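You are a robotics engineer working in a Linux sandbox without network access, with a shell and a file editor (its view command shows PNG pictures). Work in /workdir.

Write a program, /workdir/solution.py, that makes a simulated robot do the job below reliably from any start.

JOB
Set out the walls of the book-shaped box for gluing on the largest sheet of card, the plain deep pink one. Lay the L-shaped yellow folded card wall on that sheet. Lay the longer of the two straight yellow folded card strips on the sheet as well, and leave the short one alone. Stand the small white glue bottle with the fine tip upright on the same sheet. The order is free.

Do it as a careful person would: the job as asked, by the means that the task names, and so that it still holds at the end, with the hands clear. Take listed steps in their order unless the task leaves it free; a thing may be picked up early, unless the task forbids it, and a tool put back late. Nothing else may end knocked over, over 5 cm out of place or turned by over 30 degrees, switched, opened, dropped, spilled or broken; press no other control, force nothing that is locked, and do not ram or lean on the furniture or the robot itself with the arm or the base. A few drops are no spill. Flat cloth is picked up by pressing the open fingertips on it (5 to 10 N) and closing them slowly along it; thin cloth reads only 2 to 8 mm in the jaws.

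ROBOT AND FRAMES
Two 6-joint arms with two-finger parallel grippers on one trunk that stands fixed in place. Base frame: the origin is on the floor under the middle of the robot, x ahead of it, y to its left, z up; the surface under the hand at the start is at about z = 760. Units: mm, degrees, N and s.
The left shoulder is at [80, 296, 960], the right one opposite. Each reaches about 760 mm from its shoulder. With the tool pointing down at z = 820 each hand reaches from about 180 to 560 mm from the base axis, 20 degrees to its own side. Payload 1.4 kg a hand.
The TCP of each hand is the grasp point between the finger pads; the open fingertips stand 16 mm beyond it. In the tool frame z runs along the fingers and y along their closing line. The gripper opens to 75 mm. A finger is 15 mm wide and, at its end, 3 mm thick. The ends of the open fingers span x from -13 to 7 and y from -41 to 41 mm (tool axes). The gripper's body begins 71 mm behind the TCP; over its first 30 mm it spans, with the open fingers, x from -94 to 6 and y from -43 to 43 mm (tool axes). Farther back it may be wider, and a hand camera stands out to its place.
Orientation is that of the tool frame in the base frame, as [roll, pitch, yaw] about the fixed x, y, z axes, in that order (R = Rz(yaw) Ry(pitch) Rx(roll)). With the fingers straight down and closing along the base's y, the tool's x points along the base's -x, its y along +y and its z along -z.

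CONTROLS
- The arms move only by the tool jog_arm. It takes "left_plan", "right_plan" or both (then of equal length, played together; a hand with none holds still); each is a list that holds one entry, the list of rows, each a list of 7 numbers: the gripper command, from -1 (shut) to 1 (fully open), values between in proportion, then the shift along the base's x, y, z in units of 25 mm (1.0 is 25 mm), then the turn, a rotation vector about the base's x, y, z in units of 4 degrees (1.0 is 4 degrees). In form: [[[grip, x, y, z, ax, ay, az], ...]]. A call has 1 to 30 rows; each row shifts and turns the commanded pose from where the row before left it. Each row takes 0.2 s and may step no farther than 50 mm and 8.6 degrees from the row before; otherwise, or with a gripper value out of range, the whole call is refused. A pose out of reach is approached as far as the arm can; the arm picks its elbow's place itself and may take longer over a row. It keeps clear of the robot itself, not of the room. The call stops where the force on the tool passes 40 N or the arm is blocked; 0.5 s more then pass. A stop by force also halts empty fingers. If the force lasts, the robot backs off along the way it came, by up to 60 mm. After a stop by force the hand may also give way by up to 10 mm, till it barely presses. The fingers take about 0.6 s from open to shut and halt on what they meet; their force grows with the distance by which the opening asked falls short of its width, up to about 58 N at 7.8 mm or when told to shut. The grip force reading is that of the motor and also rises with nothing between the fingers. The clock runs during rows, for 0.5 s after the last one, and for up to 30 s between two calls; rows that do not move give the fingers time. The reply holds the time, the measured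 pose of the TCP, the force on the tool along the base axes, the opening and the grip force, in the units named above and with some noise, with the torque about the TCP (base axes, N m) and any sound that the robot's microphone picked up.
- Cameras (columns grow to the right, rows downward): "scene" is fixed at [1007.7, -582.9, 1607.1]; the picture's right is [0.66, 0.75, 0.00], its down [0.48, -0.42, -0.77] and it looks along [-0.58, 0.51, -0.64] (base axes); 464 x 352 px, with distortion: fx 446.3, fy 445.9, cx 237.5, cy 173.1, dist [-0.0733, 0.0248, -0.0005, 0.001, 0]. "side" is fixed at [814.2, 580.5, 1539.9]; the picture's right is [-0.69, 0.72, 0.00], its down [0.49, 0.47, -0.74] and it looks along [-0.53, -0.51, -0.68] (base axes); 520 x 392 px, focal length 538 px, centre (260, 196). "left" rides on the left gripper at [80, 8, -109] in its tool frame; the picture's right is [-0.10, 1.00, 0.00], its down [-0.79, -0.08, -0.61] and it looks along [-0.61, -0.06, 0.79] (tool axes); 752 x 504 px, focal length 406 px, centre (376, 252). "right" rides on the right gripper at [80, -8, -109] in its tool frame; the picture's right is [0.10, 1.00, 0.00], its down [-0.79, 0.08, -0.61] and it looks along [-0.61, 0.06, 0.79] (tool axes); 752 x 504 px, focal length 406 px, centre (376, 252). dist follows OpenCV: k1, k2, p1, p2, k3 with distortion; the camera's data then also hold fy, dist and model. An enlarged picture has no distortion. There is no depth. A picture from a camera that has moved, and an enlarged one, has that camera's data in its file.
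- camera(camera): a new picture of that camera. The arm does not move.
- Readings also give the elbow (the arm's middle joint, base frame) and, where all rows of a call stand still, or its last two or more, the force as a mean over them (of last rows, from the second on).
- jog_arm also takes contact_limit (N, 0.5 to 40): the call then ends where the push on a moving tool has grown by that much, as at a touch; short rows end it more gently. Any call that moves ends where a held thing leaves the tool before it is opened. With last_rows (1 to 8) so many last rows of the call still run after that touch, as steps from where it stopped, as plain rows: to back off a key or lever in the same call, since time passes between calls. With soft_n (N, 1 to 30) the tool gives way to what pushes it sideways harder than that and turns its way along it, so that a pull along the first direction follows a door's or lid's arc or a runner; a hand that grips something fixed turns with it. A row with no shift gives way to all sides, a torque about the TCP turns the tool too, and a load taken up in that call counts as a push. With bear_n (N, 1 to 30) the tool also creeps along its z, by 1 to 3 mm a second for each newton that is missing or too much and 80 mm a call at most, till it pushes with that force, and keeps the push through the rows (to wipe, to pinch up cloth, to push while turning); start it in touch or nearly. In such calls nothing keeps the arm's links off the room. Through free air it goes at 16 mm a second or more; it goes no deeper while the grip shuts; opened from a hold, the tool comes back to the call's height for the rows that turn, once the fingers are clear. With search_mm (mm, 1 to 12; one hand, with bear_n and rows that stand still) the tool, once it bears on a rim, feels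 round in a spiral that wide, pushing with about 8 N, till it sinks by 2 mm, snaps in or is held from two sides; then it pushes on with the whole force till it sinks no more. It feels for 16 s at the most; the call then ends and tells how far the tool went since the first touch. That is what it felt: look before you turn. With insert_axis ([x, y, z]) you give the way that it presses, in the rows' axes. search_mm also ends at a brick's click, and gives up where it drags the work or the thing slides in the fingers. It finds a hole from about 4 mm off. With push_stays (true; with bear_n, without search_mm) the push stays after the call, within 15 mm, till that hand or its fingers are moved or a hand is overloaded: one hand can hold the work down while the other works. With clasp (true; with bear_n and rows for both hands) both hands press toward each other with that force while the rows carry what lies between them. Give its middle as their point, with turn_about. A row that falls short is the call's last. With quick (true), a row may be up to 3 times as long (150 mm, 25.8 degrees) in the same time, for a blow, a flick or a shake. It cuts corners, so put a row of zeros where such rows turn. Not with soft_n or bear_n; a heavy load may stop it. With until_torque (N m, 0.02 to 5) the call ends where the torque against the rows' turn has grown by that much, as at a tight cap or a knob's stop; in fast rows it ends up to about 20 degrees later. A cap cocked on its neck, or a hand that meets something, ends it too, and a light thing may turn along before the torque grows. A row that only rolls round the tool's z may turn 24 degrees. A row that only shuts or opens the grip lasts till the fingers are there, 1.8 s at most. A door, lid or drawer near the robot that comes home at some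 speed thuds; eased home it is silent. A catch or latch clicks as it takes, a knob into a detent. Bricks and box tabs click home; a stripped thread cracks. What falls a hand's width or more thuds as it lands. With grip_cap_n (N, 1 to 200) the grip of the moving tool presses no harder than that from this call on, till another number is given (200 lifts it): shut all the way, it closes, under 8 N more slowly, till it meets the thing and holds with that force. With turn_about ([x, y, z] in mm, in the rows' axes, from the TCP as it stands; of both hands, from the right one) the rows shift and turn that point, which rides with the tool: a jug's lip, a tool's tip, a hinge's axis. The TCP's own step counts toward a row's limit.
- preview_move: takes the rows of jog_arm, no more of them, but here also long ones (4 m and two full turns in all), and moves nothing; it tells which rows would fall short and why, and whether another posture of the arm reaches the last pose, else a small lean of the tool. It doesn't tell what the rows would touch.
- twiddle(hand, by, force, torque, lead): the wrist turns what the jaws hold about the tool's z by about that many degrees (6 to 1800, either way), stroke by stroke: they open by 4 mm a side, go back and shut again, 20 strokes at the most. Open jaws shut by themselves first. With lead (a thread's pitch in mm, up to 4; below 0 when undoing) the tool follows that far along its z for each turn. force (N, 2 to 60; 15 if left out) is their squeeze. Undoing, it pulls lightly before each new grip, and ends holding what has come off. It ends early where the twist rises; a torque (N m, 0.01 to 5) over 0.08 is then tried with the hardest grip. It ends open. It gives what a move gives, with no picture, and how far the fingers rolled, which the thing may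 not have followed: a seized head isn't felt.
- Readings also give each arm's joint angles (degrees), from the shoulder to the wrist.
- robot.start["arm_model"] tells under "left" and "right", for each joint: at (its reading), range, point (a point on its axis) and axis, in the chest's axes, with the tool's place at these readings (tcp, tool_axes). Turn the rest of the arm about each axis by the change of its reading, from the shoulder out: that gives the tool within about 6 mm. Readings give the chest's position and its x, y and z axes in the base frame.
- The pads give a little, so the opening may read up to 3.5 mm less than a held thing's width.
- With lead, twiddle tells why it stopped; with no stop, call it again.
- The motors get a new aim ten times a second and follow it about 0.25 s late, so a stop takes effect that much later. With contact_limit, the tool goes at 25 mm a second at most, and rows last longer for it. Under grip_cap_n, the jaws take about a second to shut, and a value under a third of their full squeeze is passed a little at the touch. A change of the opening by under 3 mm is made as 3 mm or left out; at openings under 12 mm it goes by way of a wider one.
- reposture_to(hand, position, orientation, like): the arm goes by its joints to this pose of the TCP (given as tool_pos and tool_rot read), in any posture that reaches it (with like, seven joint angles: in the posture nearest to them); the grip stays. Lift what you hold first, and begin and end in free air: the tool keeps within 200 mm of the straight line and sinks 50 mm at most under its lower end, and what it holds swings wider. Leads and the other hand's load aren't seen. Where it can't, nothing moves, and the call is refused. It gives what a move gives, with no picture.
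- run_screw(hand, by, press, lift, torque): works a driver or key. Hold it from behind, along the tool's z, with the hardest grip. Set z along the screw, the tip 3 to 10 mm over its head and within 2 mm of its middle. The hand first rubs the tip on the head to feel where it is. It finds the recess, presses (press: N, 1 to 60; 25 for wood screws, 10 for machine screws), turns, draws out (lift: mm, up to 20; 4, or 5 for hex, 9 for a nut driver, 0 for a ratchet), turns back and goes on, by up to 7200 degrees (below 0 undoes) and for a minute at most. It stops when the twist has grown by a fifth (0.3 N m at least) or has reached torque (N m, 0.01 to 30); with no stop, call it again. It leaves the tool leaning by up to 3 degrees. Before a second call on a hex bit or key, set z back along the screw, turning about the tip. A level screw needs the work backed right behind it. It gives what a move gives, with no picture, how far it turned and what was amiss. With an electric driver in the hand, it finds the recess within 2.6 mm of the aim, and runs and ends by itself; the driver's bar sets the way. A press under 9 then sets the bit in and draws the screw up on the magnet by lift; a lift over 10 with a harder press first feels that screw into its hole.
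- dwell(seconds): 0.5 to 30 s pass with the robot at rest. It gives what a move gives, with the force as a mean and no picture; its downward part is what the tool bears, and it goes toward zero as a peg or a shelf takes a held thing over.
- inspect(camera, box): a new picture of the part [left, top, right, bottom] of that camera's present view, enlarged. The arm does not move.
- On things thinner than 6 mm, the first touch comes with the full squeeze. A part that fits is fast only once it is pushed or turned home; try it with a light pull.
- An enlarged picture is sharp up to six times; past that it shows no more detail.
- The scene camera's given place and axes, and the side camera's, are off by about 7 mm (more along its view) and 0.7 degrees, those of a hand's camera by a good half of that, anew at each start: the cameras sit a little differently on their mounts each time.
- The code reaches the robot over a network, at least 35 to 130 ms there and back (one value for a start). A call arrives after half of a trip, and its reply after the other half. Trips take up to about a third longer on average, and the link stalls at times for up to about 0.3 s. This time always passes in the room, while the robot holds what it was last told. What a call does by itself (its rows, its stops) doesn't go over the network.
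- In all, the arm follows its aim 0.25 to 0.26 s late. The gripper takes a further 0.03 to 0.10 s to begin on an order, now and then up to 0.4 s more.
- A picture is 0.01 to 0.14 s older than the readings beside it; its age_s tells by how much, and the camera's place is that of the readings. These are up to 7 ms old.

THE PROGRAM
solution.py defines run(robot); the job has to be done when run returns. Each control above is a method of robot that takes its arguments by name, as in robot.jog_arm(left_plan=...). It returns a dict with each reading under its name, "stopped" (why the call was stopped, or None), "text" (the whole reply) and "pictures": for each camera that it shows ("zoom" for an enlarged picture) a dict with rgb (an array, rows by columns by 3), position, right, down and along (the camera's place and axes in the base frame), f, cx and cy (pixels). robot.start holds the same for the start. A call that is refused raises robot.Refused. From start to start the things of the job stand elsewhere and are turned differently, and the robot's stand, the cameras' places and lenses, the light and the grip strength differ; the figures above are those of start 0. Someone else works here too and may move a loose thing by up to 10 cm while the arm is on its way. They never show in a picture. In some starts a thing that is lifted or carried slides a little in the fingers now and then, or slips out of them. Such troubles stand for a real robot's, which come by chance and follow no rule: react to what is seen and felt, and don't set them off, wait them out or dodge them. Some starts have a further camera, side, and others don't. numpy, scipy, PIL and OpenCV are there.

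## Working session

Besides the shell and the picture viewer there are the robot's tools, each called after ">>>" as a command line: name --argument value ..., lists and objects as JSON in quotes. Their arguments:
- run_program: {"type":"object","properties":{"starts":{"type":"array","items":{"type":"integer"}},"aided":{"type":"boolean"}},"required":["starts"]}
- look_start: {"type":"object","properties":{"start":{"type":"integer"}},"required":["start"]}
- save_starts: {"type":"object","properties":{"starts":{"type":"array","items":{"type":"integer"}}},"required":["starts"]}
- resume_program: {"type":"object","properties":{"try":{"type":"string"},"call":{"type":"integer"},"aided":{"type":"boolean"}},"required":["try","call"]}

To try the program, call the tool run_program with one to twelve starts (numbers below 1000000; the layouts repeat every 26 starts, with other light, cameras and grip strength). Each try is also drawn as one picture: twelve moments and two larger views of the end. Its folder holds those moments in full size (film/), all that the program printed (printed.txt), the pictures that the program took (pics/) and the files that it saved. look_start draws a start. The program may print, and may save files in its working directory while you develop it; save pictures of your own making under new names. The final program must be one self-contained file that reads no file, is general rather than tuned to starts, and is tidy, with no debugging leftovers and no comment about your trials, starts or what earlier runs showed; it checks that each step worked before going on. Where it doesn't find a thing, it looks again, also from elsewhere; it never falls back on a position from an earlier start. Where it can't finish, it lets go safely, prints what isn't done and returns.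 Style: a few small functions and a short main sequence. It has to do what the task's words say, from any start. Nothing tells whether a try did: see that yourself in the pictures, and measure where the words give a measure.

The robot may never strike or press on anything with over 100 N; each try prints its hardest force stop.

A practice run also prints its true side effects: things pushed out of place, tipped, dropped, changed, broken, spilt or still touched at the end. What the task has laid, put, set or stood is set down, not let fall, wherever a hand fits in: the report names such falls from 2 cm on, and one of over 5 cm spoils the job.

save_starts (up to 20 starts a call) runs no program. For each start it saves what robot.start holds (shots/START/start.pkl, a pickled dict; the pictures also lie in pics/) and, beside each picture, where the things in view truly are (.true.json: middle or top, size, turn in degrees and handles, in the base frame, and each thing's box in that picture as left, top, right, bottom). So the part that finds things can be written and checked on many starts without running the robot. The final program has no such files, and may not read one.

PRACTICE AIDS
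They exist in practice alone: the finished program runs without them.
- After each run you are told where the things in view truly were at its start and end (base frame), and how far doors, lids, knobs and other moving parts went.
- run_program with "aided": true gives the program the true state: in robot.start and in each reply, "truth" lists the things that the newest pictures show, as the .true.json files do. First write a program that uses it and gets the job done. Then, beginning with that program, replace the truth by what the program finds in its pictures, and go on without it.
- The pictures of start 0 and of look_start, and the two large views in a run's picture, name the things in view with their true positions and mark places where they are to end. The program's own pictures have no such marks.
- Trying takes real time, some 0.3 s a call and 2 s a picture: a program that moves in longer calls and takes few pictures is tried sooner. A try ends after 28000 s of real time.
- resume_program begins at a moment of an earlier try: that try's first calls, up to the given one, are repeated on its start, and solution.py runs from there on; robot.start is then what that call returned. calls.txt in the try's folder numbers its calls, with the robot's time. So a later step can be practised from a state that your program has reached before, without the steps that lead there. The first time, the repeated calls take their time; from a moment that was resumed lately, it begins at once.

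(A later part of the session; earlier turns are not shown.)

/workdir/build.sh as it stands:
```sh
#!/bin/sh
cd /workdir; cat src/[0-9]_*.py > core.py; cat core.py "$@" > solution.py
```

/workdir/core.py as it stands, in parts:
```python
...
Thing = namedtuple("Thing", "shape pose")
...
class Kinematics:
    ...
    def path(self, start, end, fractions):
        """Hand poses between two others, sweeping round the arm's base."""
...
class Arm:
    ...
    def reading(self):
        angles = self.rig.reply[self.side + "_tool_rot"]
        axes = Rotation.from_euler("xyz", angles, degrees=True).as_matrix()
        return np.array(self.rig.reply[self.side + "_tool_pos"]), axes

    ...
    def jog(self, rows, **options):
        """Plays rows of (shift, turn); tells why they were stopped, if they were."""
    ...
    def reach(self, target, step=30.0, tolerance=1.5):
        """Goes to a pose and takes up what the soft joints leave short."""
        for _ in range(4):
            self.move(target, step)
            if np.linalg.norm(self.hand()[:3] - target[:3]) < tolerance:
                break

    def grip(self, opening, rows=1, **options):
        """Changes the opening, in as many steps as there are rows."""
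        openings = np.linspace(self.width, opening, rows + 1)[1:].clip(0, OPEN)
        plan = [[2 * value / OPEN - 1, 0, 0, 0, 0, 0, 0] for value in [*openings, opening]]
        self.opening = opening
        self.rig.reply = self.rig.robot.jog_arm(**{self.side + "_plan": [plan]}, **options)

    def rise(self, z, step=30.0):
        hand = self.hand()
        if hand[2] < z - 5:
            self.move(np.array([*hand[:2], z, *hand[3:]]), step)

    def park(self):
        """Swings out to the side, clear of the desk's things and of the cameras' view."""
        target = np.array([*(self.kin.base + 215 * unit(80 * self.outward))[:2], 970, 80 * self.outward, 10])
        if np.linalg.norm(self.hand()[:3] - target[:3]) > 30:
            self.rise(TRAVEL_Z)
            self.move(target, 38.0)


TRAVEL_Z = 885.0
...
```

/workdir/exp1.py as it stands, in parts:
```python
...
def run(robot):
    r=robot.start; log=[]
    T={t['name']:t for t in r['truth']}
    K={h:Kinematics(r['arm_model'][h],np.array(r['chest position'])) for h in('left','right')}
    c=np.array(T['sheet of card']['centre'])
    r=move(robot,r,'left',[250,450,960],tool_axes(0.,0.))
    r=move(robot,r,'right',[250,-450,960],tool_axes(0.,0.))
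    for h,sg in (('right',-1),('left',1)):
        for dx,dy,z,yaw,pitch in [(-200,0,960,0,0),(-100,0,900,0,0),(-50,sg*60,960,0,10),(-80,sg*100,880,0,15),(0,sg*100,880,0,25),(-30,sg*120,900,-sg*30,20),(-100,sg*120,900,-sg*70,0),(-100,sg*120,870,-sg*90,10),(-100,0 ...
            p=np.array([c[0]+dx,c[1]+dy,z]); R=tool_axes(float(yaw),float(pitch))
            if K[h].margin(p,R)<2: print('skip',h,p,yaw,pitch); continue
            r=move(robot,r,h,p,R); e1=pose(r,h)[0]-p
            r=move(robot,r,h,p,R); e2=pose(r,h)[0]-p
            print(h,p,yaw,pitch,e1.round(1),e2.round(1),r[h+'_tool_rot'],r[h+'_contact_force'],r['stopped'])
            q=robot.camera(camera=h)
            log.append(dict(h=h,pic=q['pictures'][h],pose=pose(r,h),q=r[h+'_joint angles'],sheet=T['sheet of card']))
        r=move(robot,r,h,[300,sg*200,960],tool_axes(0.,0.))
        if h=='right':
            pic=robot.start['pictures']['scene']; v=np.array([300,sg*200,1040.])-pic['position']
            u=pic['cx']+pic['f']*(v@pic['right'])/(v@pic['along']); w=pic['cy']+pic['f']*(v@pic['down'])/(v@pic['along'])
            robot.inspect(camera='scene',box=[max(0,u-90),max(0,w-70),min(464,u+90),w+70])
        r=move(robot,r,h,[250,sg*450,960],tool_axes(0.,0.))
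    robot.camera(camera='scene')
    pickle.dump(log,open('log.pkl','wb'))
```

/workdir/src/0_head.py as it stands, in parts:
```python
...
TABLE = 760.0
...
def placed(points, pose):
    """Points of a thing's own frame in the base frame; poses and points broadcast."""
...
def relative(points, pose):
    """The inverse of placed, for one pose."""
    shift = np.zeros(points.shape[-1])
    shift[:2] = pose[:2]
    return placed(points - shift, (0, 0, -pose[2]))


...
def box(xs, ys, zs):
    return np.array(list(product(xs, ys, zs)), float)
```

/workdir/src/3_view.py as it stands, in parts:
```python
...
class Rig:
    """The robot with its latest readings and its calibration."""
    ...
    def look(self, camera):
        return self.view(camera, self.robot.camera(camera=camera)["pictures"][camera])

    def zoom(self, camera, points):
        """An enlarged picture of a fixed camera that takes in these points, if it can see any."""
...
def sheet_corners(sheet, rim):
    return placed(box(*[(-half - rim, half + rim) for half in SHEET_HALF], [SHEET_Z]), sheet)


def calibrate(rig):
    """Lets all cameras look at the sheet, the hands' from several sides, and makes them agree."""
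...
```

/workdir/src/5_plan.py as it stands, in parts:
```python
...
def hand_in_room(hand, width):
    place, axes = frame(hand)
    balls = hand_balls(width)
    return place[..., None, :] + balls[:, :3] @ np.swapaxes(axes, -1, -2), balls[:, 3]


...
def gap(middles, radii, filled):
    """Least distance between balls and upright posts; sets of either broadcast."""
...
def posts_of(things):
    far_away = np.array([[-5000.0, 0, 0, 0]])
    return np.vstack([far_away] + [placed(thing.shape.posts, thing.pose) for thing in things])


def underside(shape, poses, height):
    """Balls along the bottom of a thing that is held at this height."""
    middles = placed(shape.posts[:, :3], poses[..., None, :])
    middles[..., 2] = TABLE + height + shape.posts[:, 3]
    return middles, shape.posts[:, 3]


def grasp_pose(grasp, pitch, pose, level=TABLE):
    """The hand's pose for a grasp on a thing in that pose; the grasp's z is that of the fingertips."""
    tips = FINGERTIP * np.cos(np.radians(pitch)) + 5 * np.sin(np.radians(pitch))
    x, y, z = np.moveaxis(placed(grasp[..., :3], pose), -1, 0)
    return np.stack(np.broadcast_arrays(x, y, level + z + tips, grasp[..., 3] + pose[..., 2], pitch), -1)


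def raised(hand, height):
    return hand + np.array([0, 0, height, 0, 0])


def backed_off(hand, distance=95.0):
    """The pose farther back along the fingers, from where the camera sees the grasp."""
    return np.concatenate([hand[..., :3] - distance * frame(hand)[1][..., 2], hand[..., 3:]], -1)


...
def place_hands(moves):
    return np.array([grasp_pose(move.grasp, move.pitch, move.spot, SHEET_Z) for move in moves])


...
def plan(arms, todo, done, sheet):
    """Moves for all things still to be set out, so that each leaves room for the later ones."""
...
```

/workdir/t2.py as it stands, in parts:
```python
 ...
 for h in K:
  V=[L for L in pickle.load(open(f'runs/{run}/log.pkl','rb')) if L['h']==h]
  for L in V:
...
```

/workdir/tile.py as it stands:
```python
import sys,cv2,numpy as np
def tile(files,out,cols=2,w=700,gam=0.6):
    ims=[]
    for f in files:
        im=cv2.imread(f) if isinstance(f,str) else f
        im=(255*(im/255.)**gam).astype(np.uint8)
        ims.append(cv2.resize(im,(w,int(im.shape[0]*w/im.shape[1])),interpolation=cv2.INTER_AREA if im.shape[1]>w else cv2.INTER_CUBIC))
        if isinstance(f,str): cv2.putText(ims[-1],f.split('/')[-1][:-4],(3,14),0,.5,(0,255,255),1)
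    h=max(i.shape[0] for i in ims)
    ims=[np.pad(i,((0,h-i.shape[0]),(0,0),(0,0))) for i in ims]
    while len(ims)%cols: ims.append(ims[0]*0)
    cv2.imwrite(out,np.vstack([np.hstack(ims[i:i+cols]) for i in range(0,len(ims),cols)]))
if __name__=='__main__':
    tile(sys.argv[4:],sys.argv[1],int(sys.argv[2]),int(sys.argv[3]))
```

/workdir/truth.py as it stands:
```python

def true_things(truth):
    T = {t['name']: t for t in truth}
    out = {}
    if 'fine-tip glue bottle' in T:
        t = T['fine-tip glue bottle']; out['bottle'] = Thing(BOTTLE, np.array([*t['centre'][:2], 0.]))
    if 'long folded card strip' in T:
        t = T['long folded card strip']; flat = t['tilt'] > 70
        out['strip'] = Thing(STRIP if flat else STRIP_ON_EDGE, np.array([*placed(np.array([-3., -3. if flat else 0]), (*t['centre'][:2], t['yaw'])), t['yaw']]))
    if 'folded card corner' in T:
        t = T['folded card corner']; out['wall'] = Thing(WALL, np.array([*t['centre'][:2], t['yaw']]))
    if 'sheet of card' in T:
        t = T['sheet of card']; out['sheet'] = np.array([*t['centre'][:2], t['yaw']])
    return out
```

View /workdir/v/a.png

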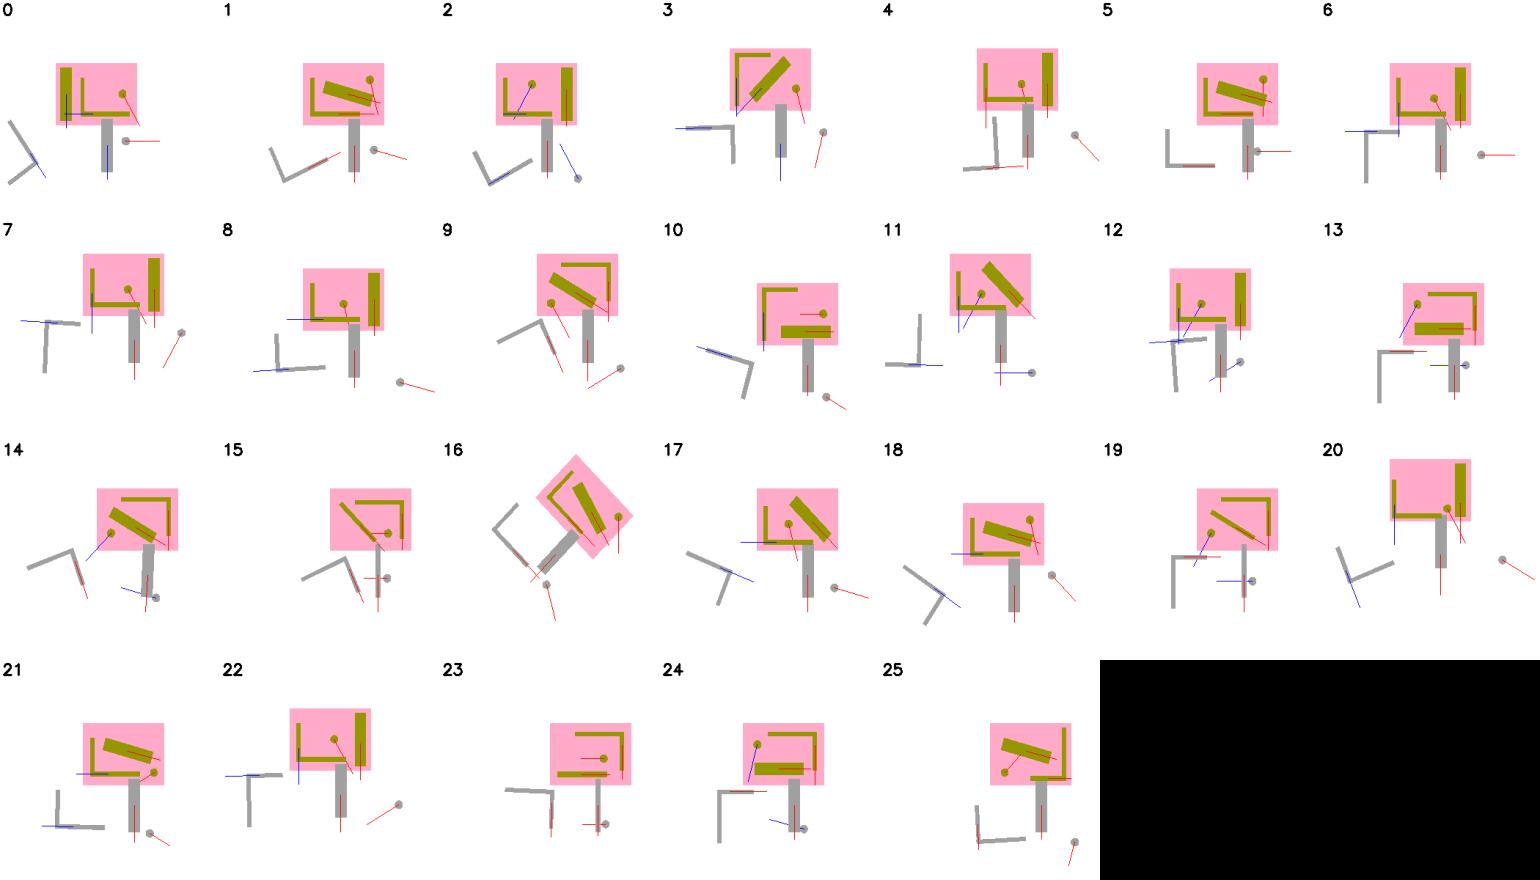

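```bash
cd /workdir/src; cat > 6_act.py <<'E'
# ---------------------------------------------------------------- moving a thing

def carry_height(move, obstacles):
    """The lowest height at which the thing and the hand pass everything on the way."""
    start, end = grasp_pose(move.grasp, move.pitch, move.thing.pose), place_hands([move])[0]
    hands = move.arm.kin.path(start, end, np.linspace(0, 1, 25))
    poses = np.column_stack([hands[:, :2], hands[:, 3] - move.grasp[3]])
    poses[:, :2] = placed(-move.grasp[:2], poses)
    for height in (18, 30, 42, 56, 72, 100):
        clear = np.minimum(gap(*underside(move.thing.shape, poses, height), obstacles),
                           gap(*hand_in_room(raised(hands, height), 30), obstacles))
        if clear.min() > 12:
            break
    return height


def pick(rig, move, refine):
    arm, shape = move.arm, move.thing.shape
    hand = grasp_pose(move.grasp, move.pitch, move.thing.pose)
    above = backed_off(hand)
    arm.opening = shape.opening
    arm.rise(TRAVEL_Z)
    arm.move(raised(above, max(TRAVEL_Z - above[2], 0)), 36.0)
    arm.reach(above, tolerance=4)
    thing = refine(rig.look(arm.side), move.thing)
    hand = grasp_pose(move.grasp, move.pitch, thing.pose)
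    arm.reach(raised(hand, 40), 20.0, 2.5)
    arm.reach(hand, 10.0)
    print('  at grasp', (arm.hand() - hand).round(1), rig.reply[arm.side + '_contact_force'])
    rig.look(arm.side)
    arm.grip(0, grip_cap_n=shape.squeeze)
    arm.jog([[0] * 6] * 4)
    print('  shut', arm.width, rig.reply[arm.side + '_finger_force'], rig.reply[arm.side + '_contact_force'])
    return move._replace(thing=thing)


def put(rig, move, obstacles):
    arm, shape = move.arm, move.thing.shape
    height = carry_height(move, obstacles)
    target = place_hands([move])[0]
    arm.reach(raised(arm.hand(), height), 10.0, 4)
    print('  lifted', height, arm.width)
    rig.look(arm.side)
    arm.reach(raised(target, height), 18.0, 3)
    print('  carried', arm.width)
    rig.look(arm.side)
    rig.zoom('scene', target[:3] + box((-120, 120), (-120, 120), (-20, 80)))
    arm.reach(raised(target, 1), 8.0)
    print('  at spot', (arm.hand() - target).round(1), rig.reply[arm.side + '_contact_force'], arm.width)
    arm.grip(shape.opening, 8)
    arm.move(raised(arm.hand(), 25), 10.0)
    arm.rise(TRAVEL_Z, 20.0)


E
cd ..; cat > aided.py <<'E'

import pickle
class Spy:
    def __init__(s, robot):
        s.robot, s.start, s.truth, s.Refused = robot, robot.start, {}, robot.Refused
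        s.note(robot.start)
    def note(s, r):
        for t in r.get('truth', []):
            if t['name'] != 'yellow fold': s.truth[t['name']] = t
    def __getattr__(s, name):
        def call(**kw):
            r = getattr(s.robot, name)(**kw); s.note(r); return r
        return call
LOG = []
_view = Rig.view
def logged(self, camera, picture):
    v = _view(self, camera, picture)
    LOG.append(dict(camera=camera, picture=picture, eye=v.eye, axes=v.axes, open=np.packbits(v.open), tag=TAG[0], truth=dict(getattr(self.robot, 'truth', {})), joints=v.joints))
    return v
Rig.view = logged
TAG = ['calib']
def tiles(rig):
    for camera in rig.fixed:
        for x, y in product((320, 600), (-240, 60, 360)):
            if (x, y) != (600, 360): rig.zoom(camera, box((x - 160, x + 160), (y - 180, y + 180), (TABLE, TABLE + 60)))
def run(robot):
    robot = Spy(robot)
    rig = Rig(robot)
    try:
        sheet = calibrate(rig)
        T = true_things(robot.truth.values())
        print('true sheet', T['sheet'])
        TAG[0] = 'survey0'; tiles(rig)
        names = ['bottle', 'strip', 'wall']; done = []
        while names:
            rig.look('scene')
            T = true_things(robot.truth.values())
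            cost, moves = plan(list(rig.arms.values()), [T[n] for n in names], [T[n] for n in done], T['sheet'])
            move = moves[0]; name = [n for n in names if T[n] is move.thing][0]
            print(name, move.arm.side, move.grasp, move.pitch, move.spot, cost)
            TAG[0] = 'move ' + name
            move = pick(rig, move, lambda view, thing: true_things(robot.truth.values())[name])
            put(rig, move, posts_of([T[n] for n in names + done if n != name]))
            move.arm.park()
            rig.look('scene')
            print('  result', [t for t in robot.truth.values() if name.replace('wall', 'corner') in t['name']][0])
            names.remove(name); done.append(name)
        TAG[0] = 'final'
        for camera in rig.fixed: rig.zoom(camera, sheet_corners(sheet, 50))
    finally:
        pickle.dump(LOG, open('log.pkl', 'wb'))
E
./build.sh truth.py aided.py
```

```text
(no output)
```

>>> run_program --starts '[6]' --aided true

```text
start 6: the program ran to its end; ended at 186 s after 131 calls; force stops 0; side effects: none; picture: runs/006_start6/film.png
truly, at the start (base frame, mm): folded card corner middle [317.0, 177.0, 769.0], turned -90.0 degrees; sheet of card middle [530.0, 0.0, 762.0], turned 0.0 degrees; long folded card strip middle [356.0, -37.0, 768.0], turned 0.0 degrees; fine-tip glue bottle middle [322.0, -188.0, 801.0], turned 51.0 degrees; yellow fold middle [399.0, 133.0, 801.0], turned to 0.0 degrees (shut -8.0, open 21.0); yellow fold middle [400.0, 170.0, 792.0], turned to 0.0 degrees (shut -8.0, open 21.0); yellow fold middle [398.0, 132.0, 793.0], turned to 0.0 degrees (shut -6.0, open 14.0); yellow fold middle [400.0, 169.0, 787.0], turned to 0.0 degrees (shut -6.0, open 14.0); yellow fold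 middle [399.0, 131.0, 785.0], turned to 0.0 degrees (shut -6.0, open 12.0); yellow fold middle [400.0, 169.0, 781.0], turned to 0.0 degrees (shut -6.0, open 12.0); yellow fold middle [312.0, 236.0, 795.0], turned to 0.0 degrees (shut -9.0, open 23.0); yellow fold middle [401.0, 207.0, 783.0], turned to 0.0 degrees (shut -5.0, open 16.0); yellow fold middle [400.0, 169.0, 776.0], turned to 0.0 degrees (shut -5.0, open 10.0); yellow fold middle [398.0, 131.0, 779.0], turned to 0.0 degrees (shut -5.0, open 10.0); yellow fold middle [401.0, 207.0, 780.0], turned to 0.0 degrees (shut -6.0, open 14.0); yellow fold middle [366.0, 235.0, 784.0], turned to 0.0 degrees (shut -4.0, open 15.0)
truly, at the end (base frame, mm): folded card corner middle [519.0, 38.0, 771.0], turned 2.0 degrees; sheet of card middle [530.0, 0.0, 762.0], turned 0.0 degrees; long folded card strip middle [533.0, -101.0, 769.0], turned 0.0 degrees; fine-tip glue bottle middle [507.0, -12.0, 803.0], turned -11.0 degrees; yellow fold middle [236.0, 600.0, 765.0], turned to 0.0 degrees (shut -67.0, open 109.0); short folded card strip middle [250.0, 600.0, 765.0], turned -90.0 degrees; yellow fold middle [265.0, 600.0, 765.0], turned to -0.0 degrees (shut -67.0, open 109.0); yellow fold middle [279.0, 600.0, 765.0], turned to 0.0 degrees (shut -67.0, open 109.0)
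truly, parts that move: yellow fold turns from -8 (shut) to 21 (open) degrees: 0 at the start, 0 to 0 on the way, 0 at the end; yellow fold turns from -8 (shut) to 21 (open) degrees: 0 at the start, 0 to 0 on the way, 0 at the end; yellow fold turns from -6 (shut) to 14 (open) degrees: 0 at the start, 0 to 0 on the way, 0 at the end; yellow fold turns from -6 (shut) to 14 (open) degrees: 0 at the start, 0 to 0 on the way, 0 at the end; yellow fold turns from -6 (shut) to 12 (open) degrees: 0 at the start, 0 to 0 on the way, 0 at the end; yellow fold turns from -6 (shut) to 12 (open) degrees: 0 at the start, 0 to 0 on the way, 0 at the end; yellow fold turns from -9 (shut) to 23 (open) degrees: 0 at the start, 0 to 0 on the way, 0 at the end; yellow fold turns from -5 (shut) to 16 (open) degrees: 0 at the start, 0 to 0 on the way, 0 at the end
calib [ 5.406e+02 -7.000e+00 -3.000e-01] [0.7 0.8 0.8 0.9 0.9 0.8 0.7 0.9 0.8 1.1] {'right': array([-0.4, -0.4,  1. , -1.6, -1.6, -1.7]), 'left': array([ 0.2, -0.6,  1. , -2.9, -1.9,  1.2])} {'scene': array([ 0.2,  1.7,  6.6, -0.1, -0. ,  0.4]), 'right': array([ 3.3,  3. , -5.4,  0.2,  0.3,  0.1]), 'left': array([ 0.4, -1. , -3.7, -0.2,  0.1,  0. ]), 'side': array([-5.3,  0.8, -2.1, -0.2, -0.7,  0.9])}
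true sheet [530.   0.   0.]
bottle right [ 0.  0. 17. 90.] 25.0 [514. -16. 300.] 1.5257406
  at grasp [-3.  -0.9 -1.5 -0.  -0.4] [-3.7, 0.4, -1.3]
  shut 26.0 6.6 [0.8, 0.5, 1.3]
  lifted 18 26.0
  carried 26.0
  at spot [   2.1    0.5    1.5 -360.1    0.7] [4.2, 2.2, 2.3] 26.0
  result {'name': 'fine-tip glue bottle', 'centre': [507.0, -12.0, 803.0], 'size': [27.0, 27.0, 82.0], 'yaw': -11.0, 'tilt': 0, 'foot_top_z': [762.0, 844.0]}
strip right [0.  0.  2.5 0. ] 18.0 [ 530. -112.    0.] 1.3445326
  at grasp [ 0.3  0.4 -0.6  0.   0.1] [0.4, 1.1, 3.2]
  shut 1.2 36.9 [0.4, -0.3, 0.8]
  lifted 56 1.2
  carried 1.2
  at spot [-0.2 -0.3 -0.4 -0.1 -0.1] [-0.9, 0.5, 0.6] 1.2
  result {'name': 'long folded card strip', 'centre': [533.0, -101.0, 769.0], 'size': [165.0, 12.0, 6.0], 'yaw': 0.0, 'tilt': 95, 'foot_top_z': [763.0, 775.0]}
wall left [-20.   83.5   4.    0. ] 18.0 [520.  32.   0.] 0.6628063
  at grasp [ 0.3  0.2 -1.3  0.1 -0. ] [0.8, 0.6, 1.0]
  shut 12.0 6.6 [0.9, 0.1, -0.1]
  lifted 18 12.0
  carried 12.0
  at spot [-1.3  0.1 -1.2 -0.  -0.2] [-2.3, 0.4, 0.5] 12.0
  result {'name': 'folded card corner', 'centre': [519.0, 38.0, 771.0], 'size': [130.0, 181.0, 18.0], 'yaw': 2.0, 'tilt': 0, 'foot_top_z': [762.0, 780.0]}
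```

View /workdir/runs/006_start6/film.png

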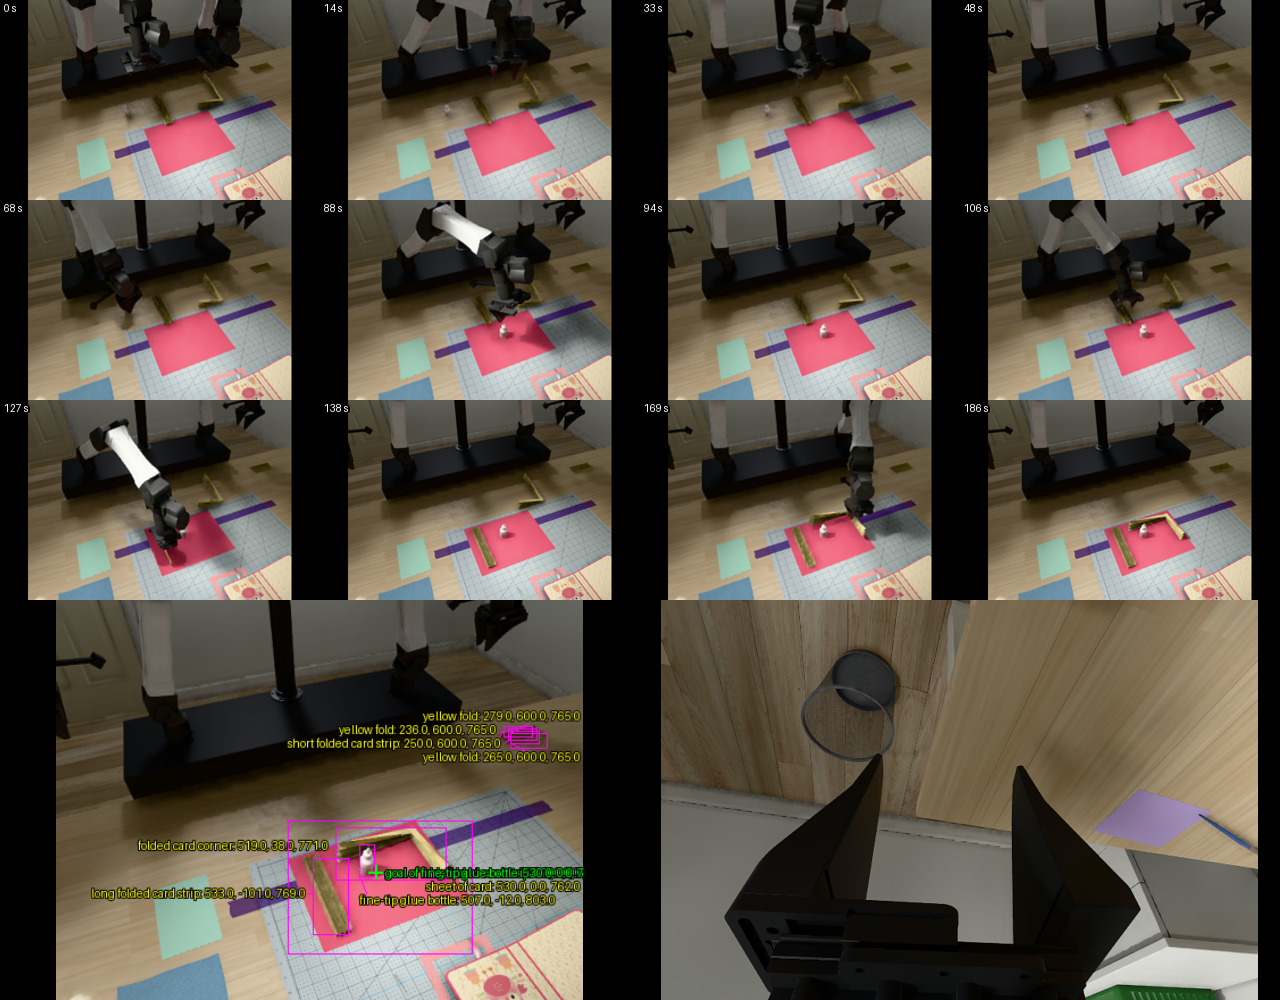

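```bash
cd /workdir; cat > showlog.py <<'E'
import pickle,sys,cv2,numpy as np
from tile import tile
run,tag=sys.argv[1:3]; cams=sys.argv[3].split(',') if len(sys.argv)>3 else None
ims=[]
for i,L in enumerate(pickle.load(open(f'runs/{run}/log.pkl','rb'))):
    c=L['camera']+('z' if L['camera'] in('scene','side') and L['picture']['f']>650 else '')
    if any(L['tag'].startswith(t) for t in tag.split(',')) and (not cams or c in cams):
        im=L['picture']['rgb'][...,::-1].copy(); o=np.unpackbits(L['open'])[:im.shape[0]*im.shape[1]].reshape(im.shape[:2])
        im[cv2.morphologyEx(o,cv2.MORPH_GRADIENT,np.ones((3,3)))>0]=(255,255,0)
        cv2.putText(im,f"{i} {L['camera']} {L['tag']}",(3,24),0,.8,(0,255,255),2); ims.append(im)
tile(ims,'v/a.png',int(sys.argv[4]) if len(sys.argv)>4 else 5,int(sys.argv[5]) if len(sys.argv)>5 else 310,.8)
E
python3 showlog.py 006_start6 move right,left,scenez
```

```text
(no output)
```

View /workdir/v/a.png

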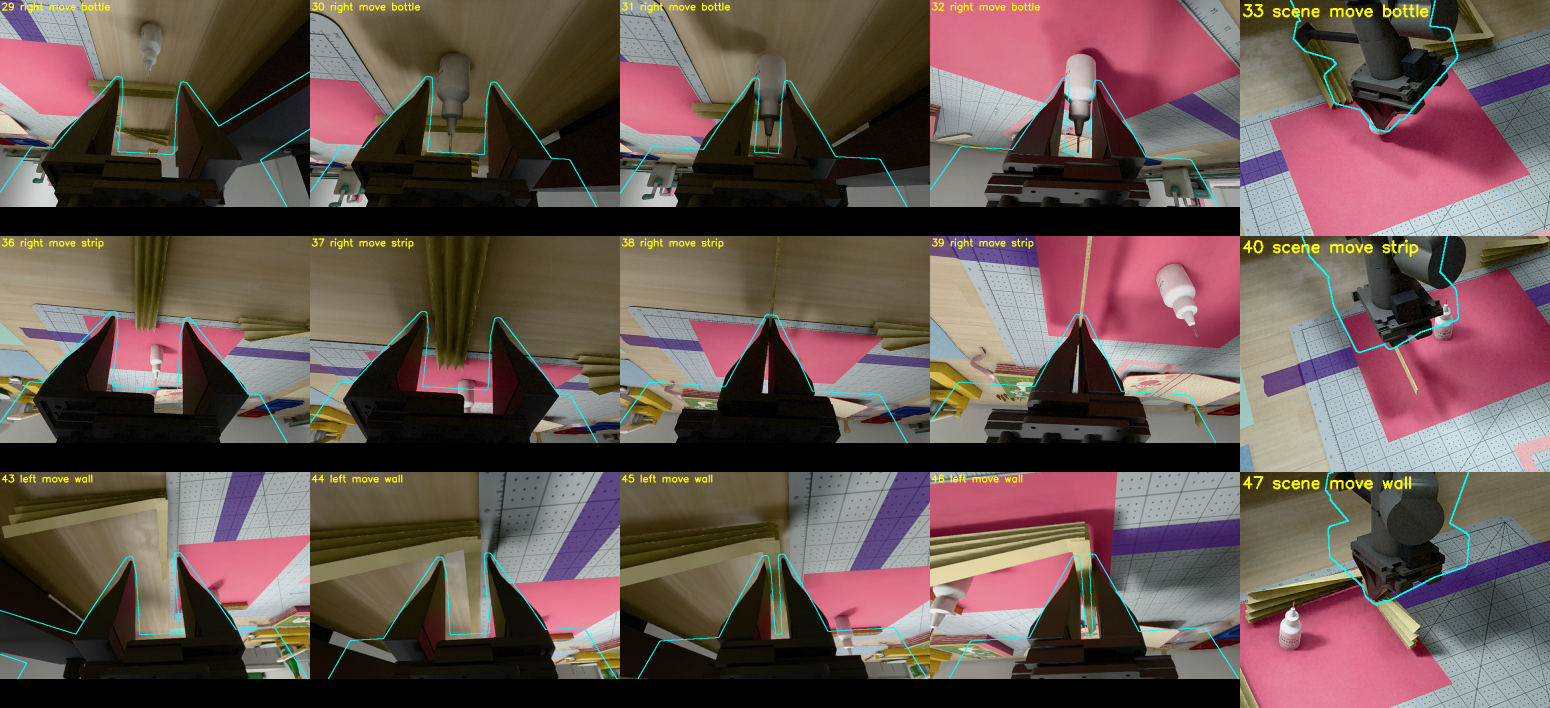

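```bash
cd /workdir; python3 - <<'E'
s=open('aided.py').read()
s=s.replace("""        print('true sheet', T['sheet'])
""","""        print('true sheet', T['sheet']); sheet0 = T['sheet']
        def now():
            out = {}
            for k, t in true_things(robot.truth.values()).items():
                pose = t if k == 'sheet' else t.pose
                pose = np.array([*placed(relative(pose[:2], sheet0), sheet), pose[2] - sheet0[2] + sheet[2]])
                out[k] = pose if k == 'sheet' else Thing(t.shape, pose)
            return out
""").replace("            T = true_things(robot.truth.values())\n            cost","            T = now()\n            cost").replace("true_things(robot.truth.values())[name]","now()[name]")
s=s.replace("joints=v.joints))","joints=v.joints, reading=self.arms[camera].reading() if v.joints else None, width=self.arms[camera].width if v.joints else None))")
s=s.replace("            move.arm.park()\n","            move.arm.park(); rig.zoom('scene', sheet_corners(sheet, 50))\n")
open('aided.py','w').write(s)
E
./build.sh truth.py aided.py
```

```text
(no output)
```

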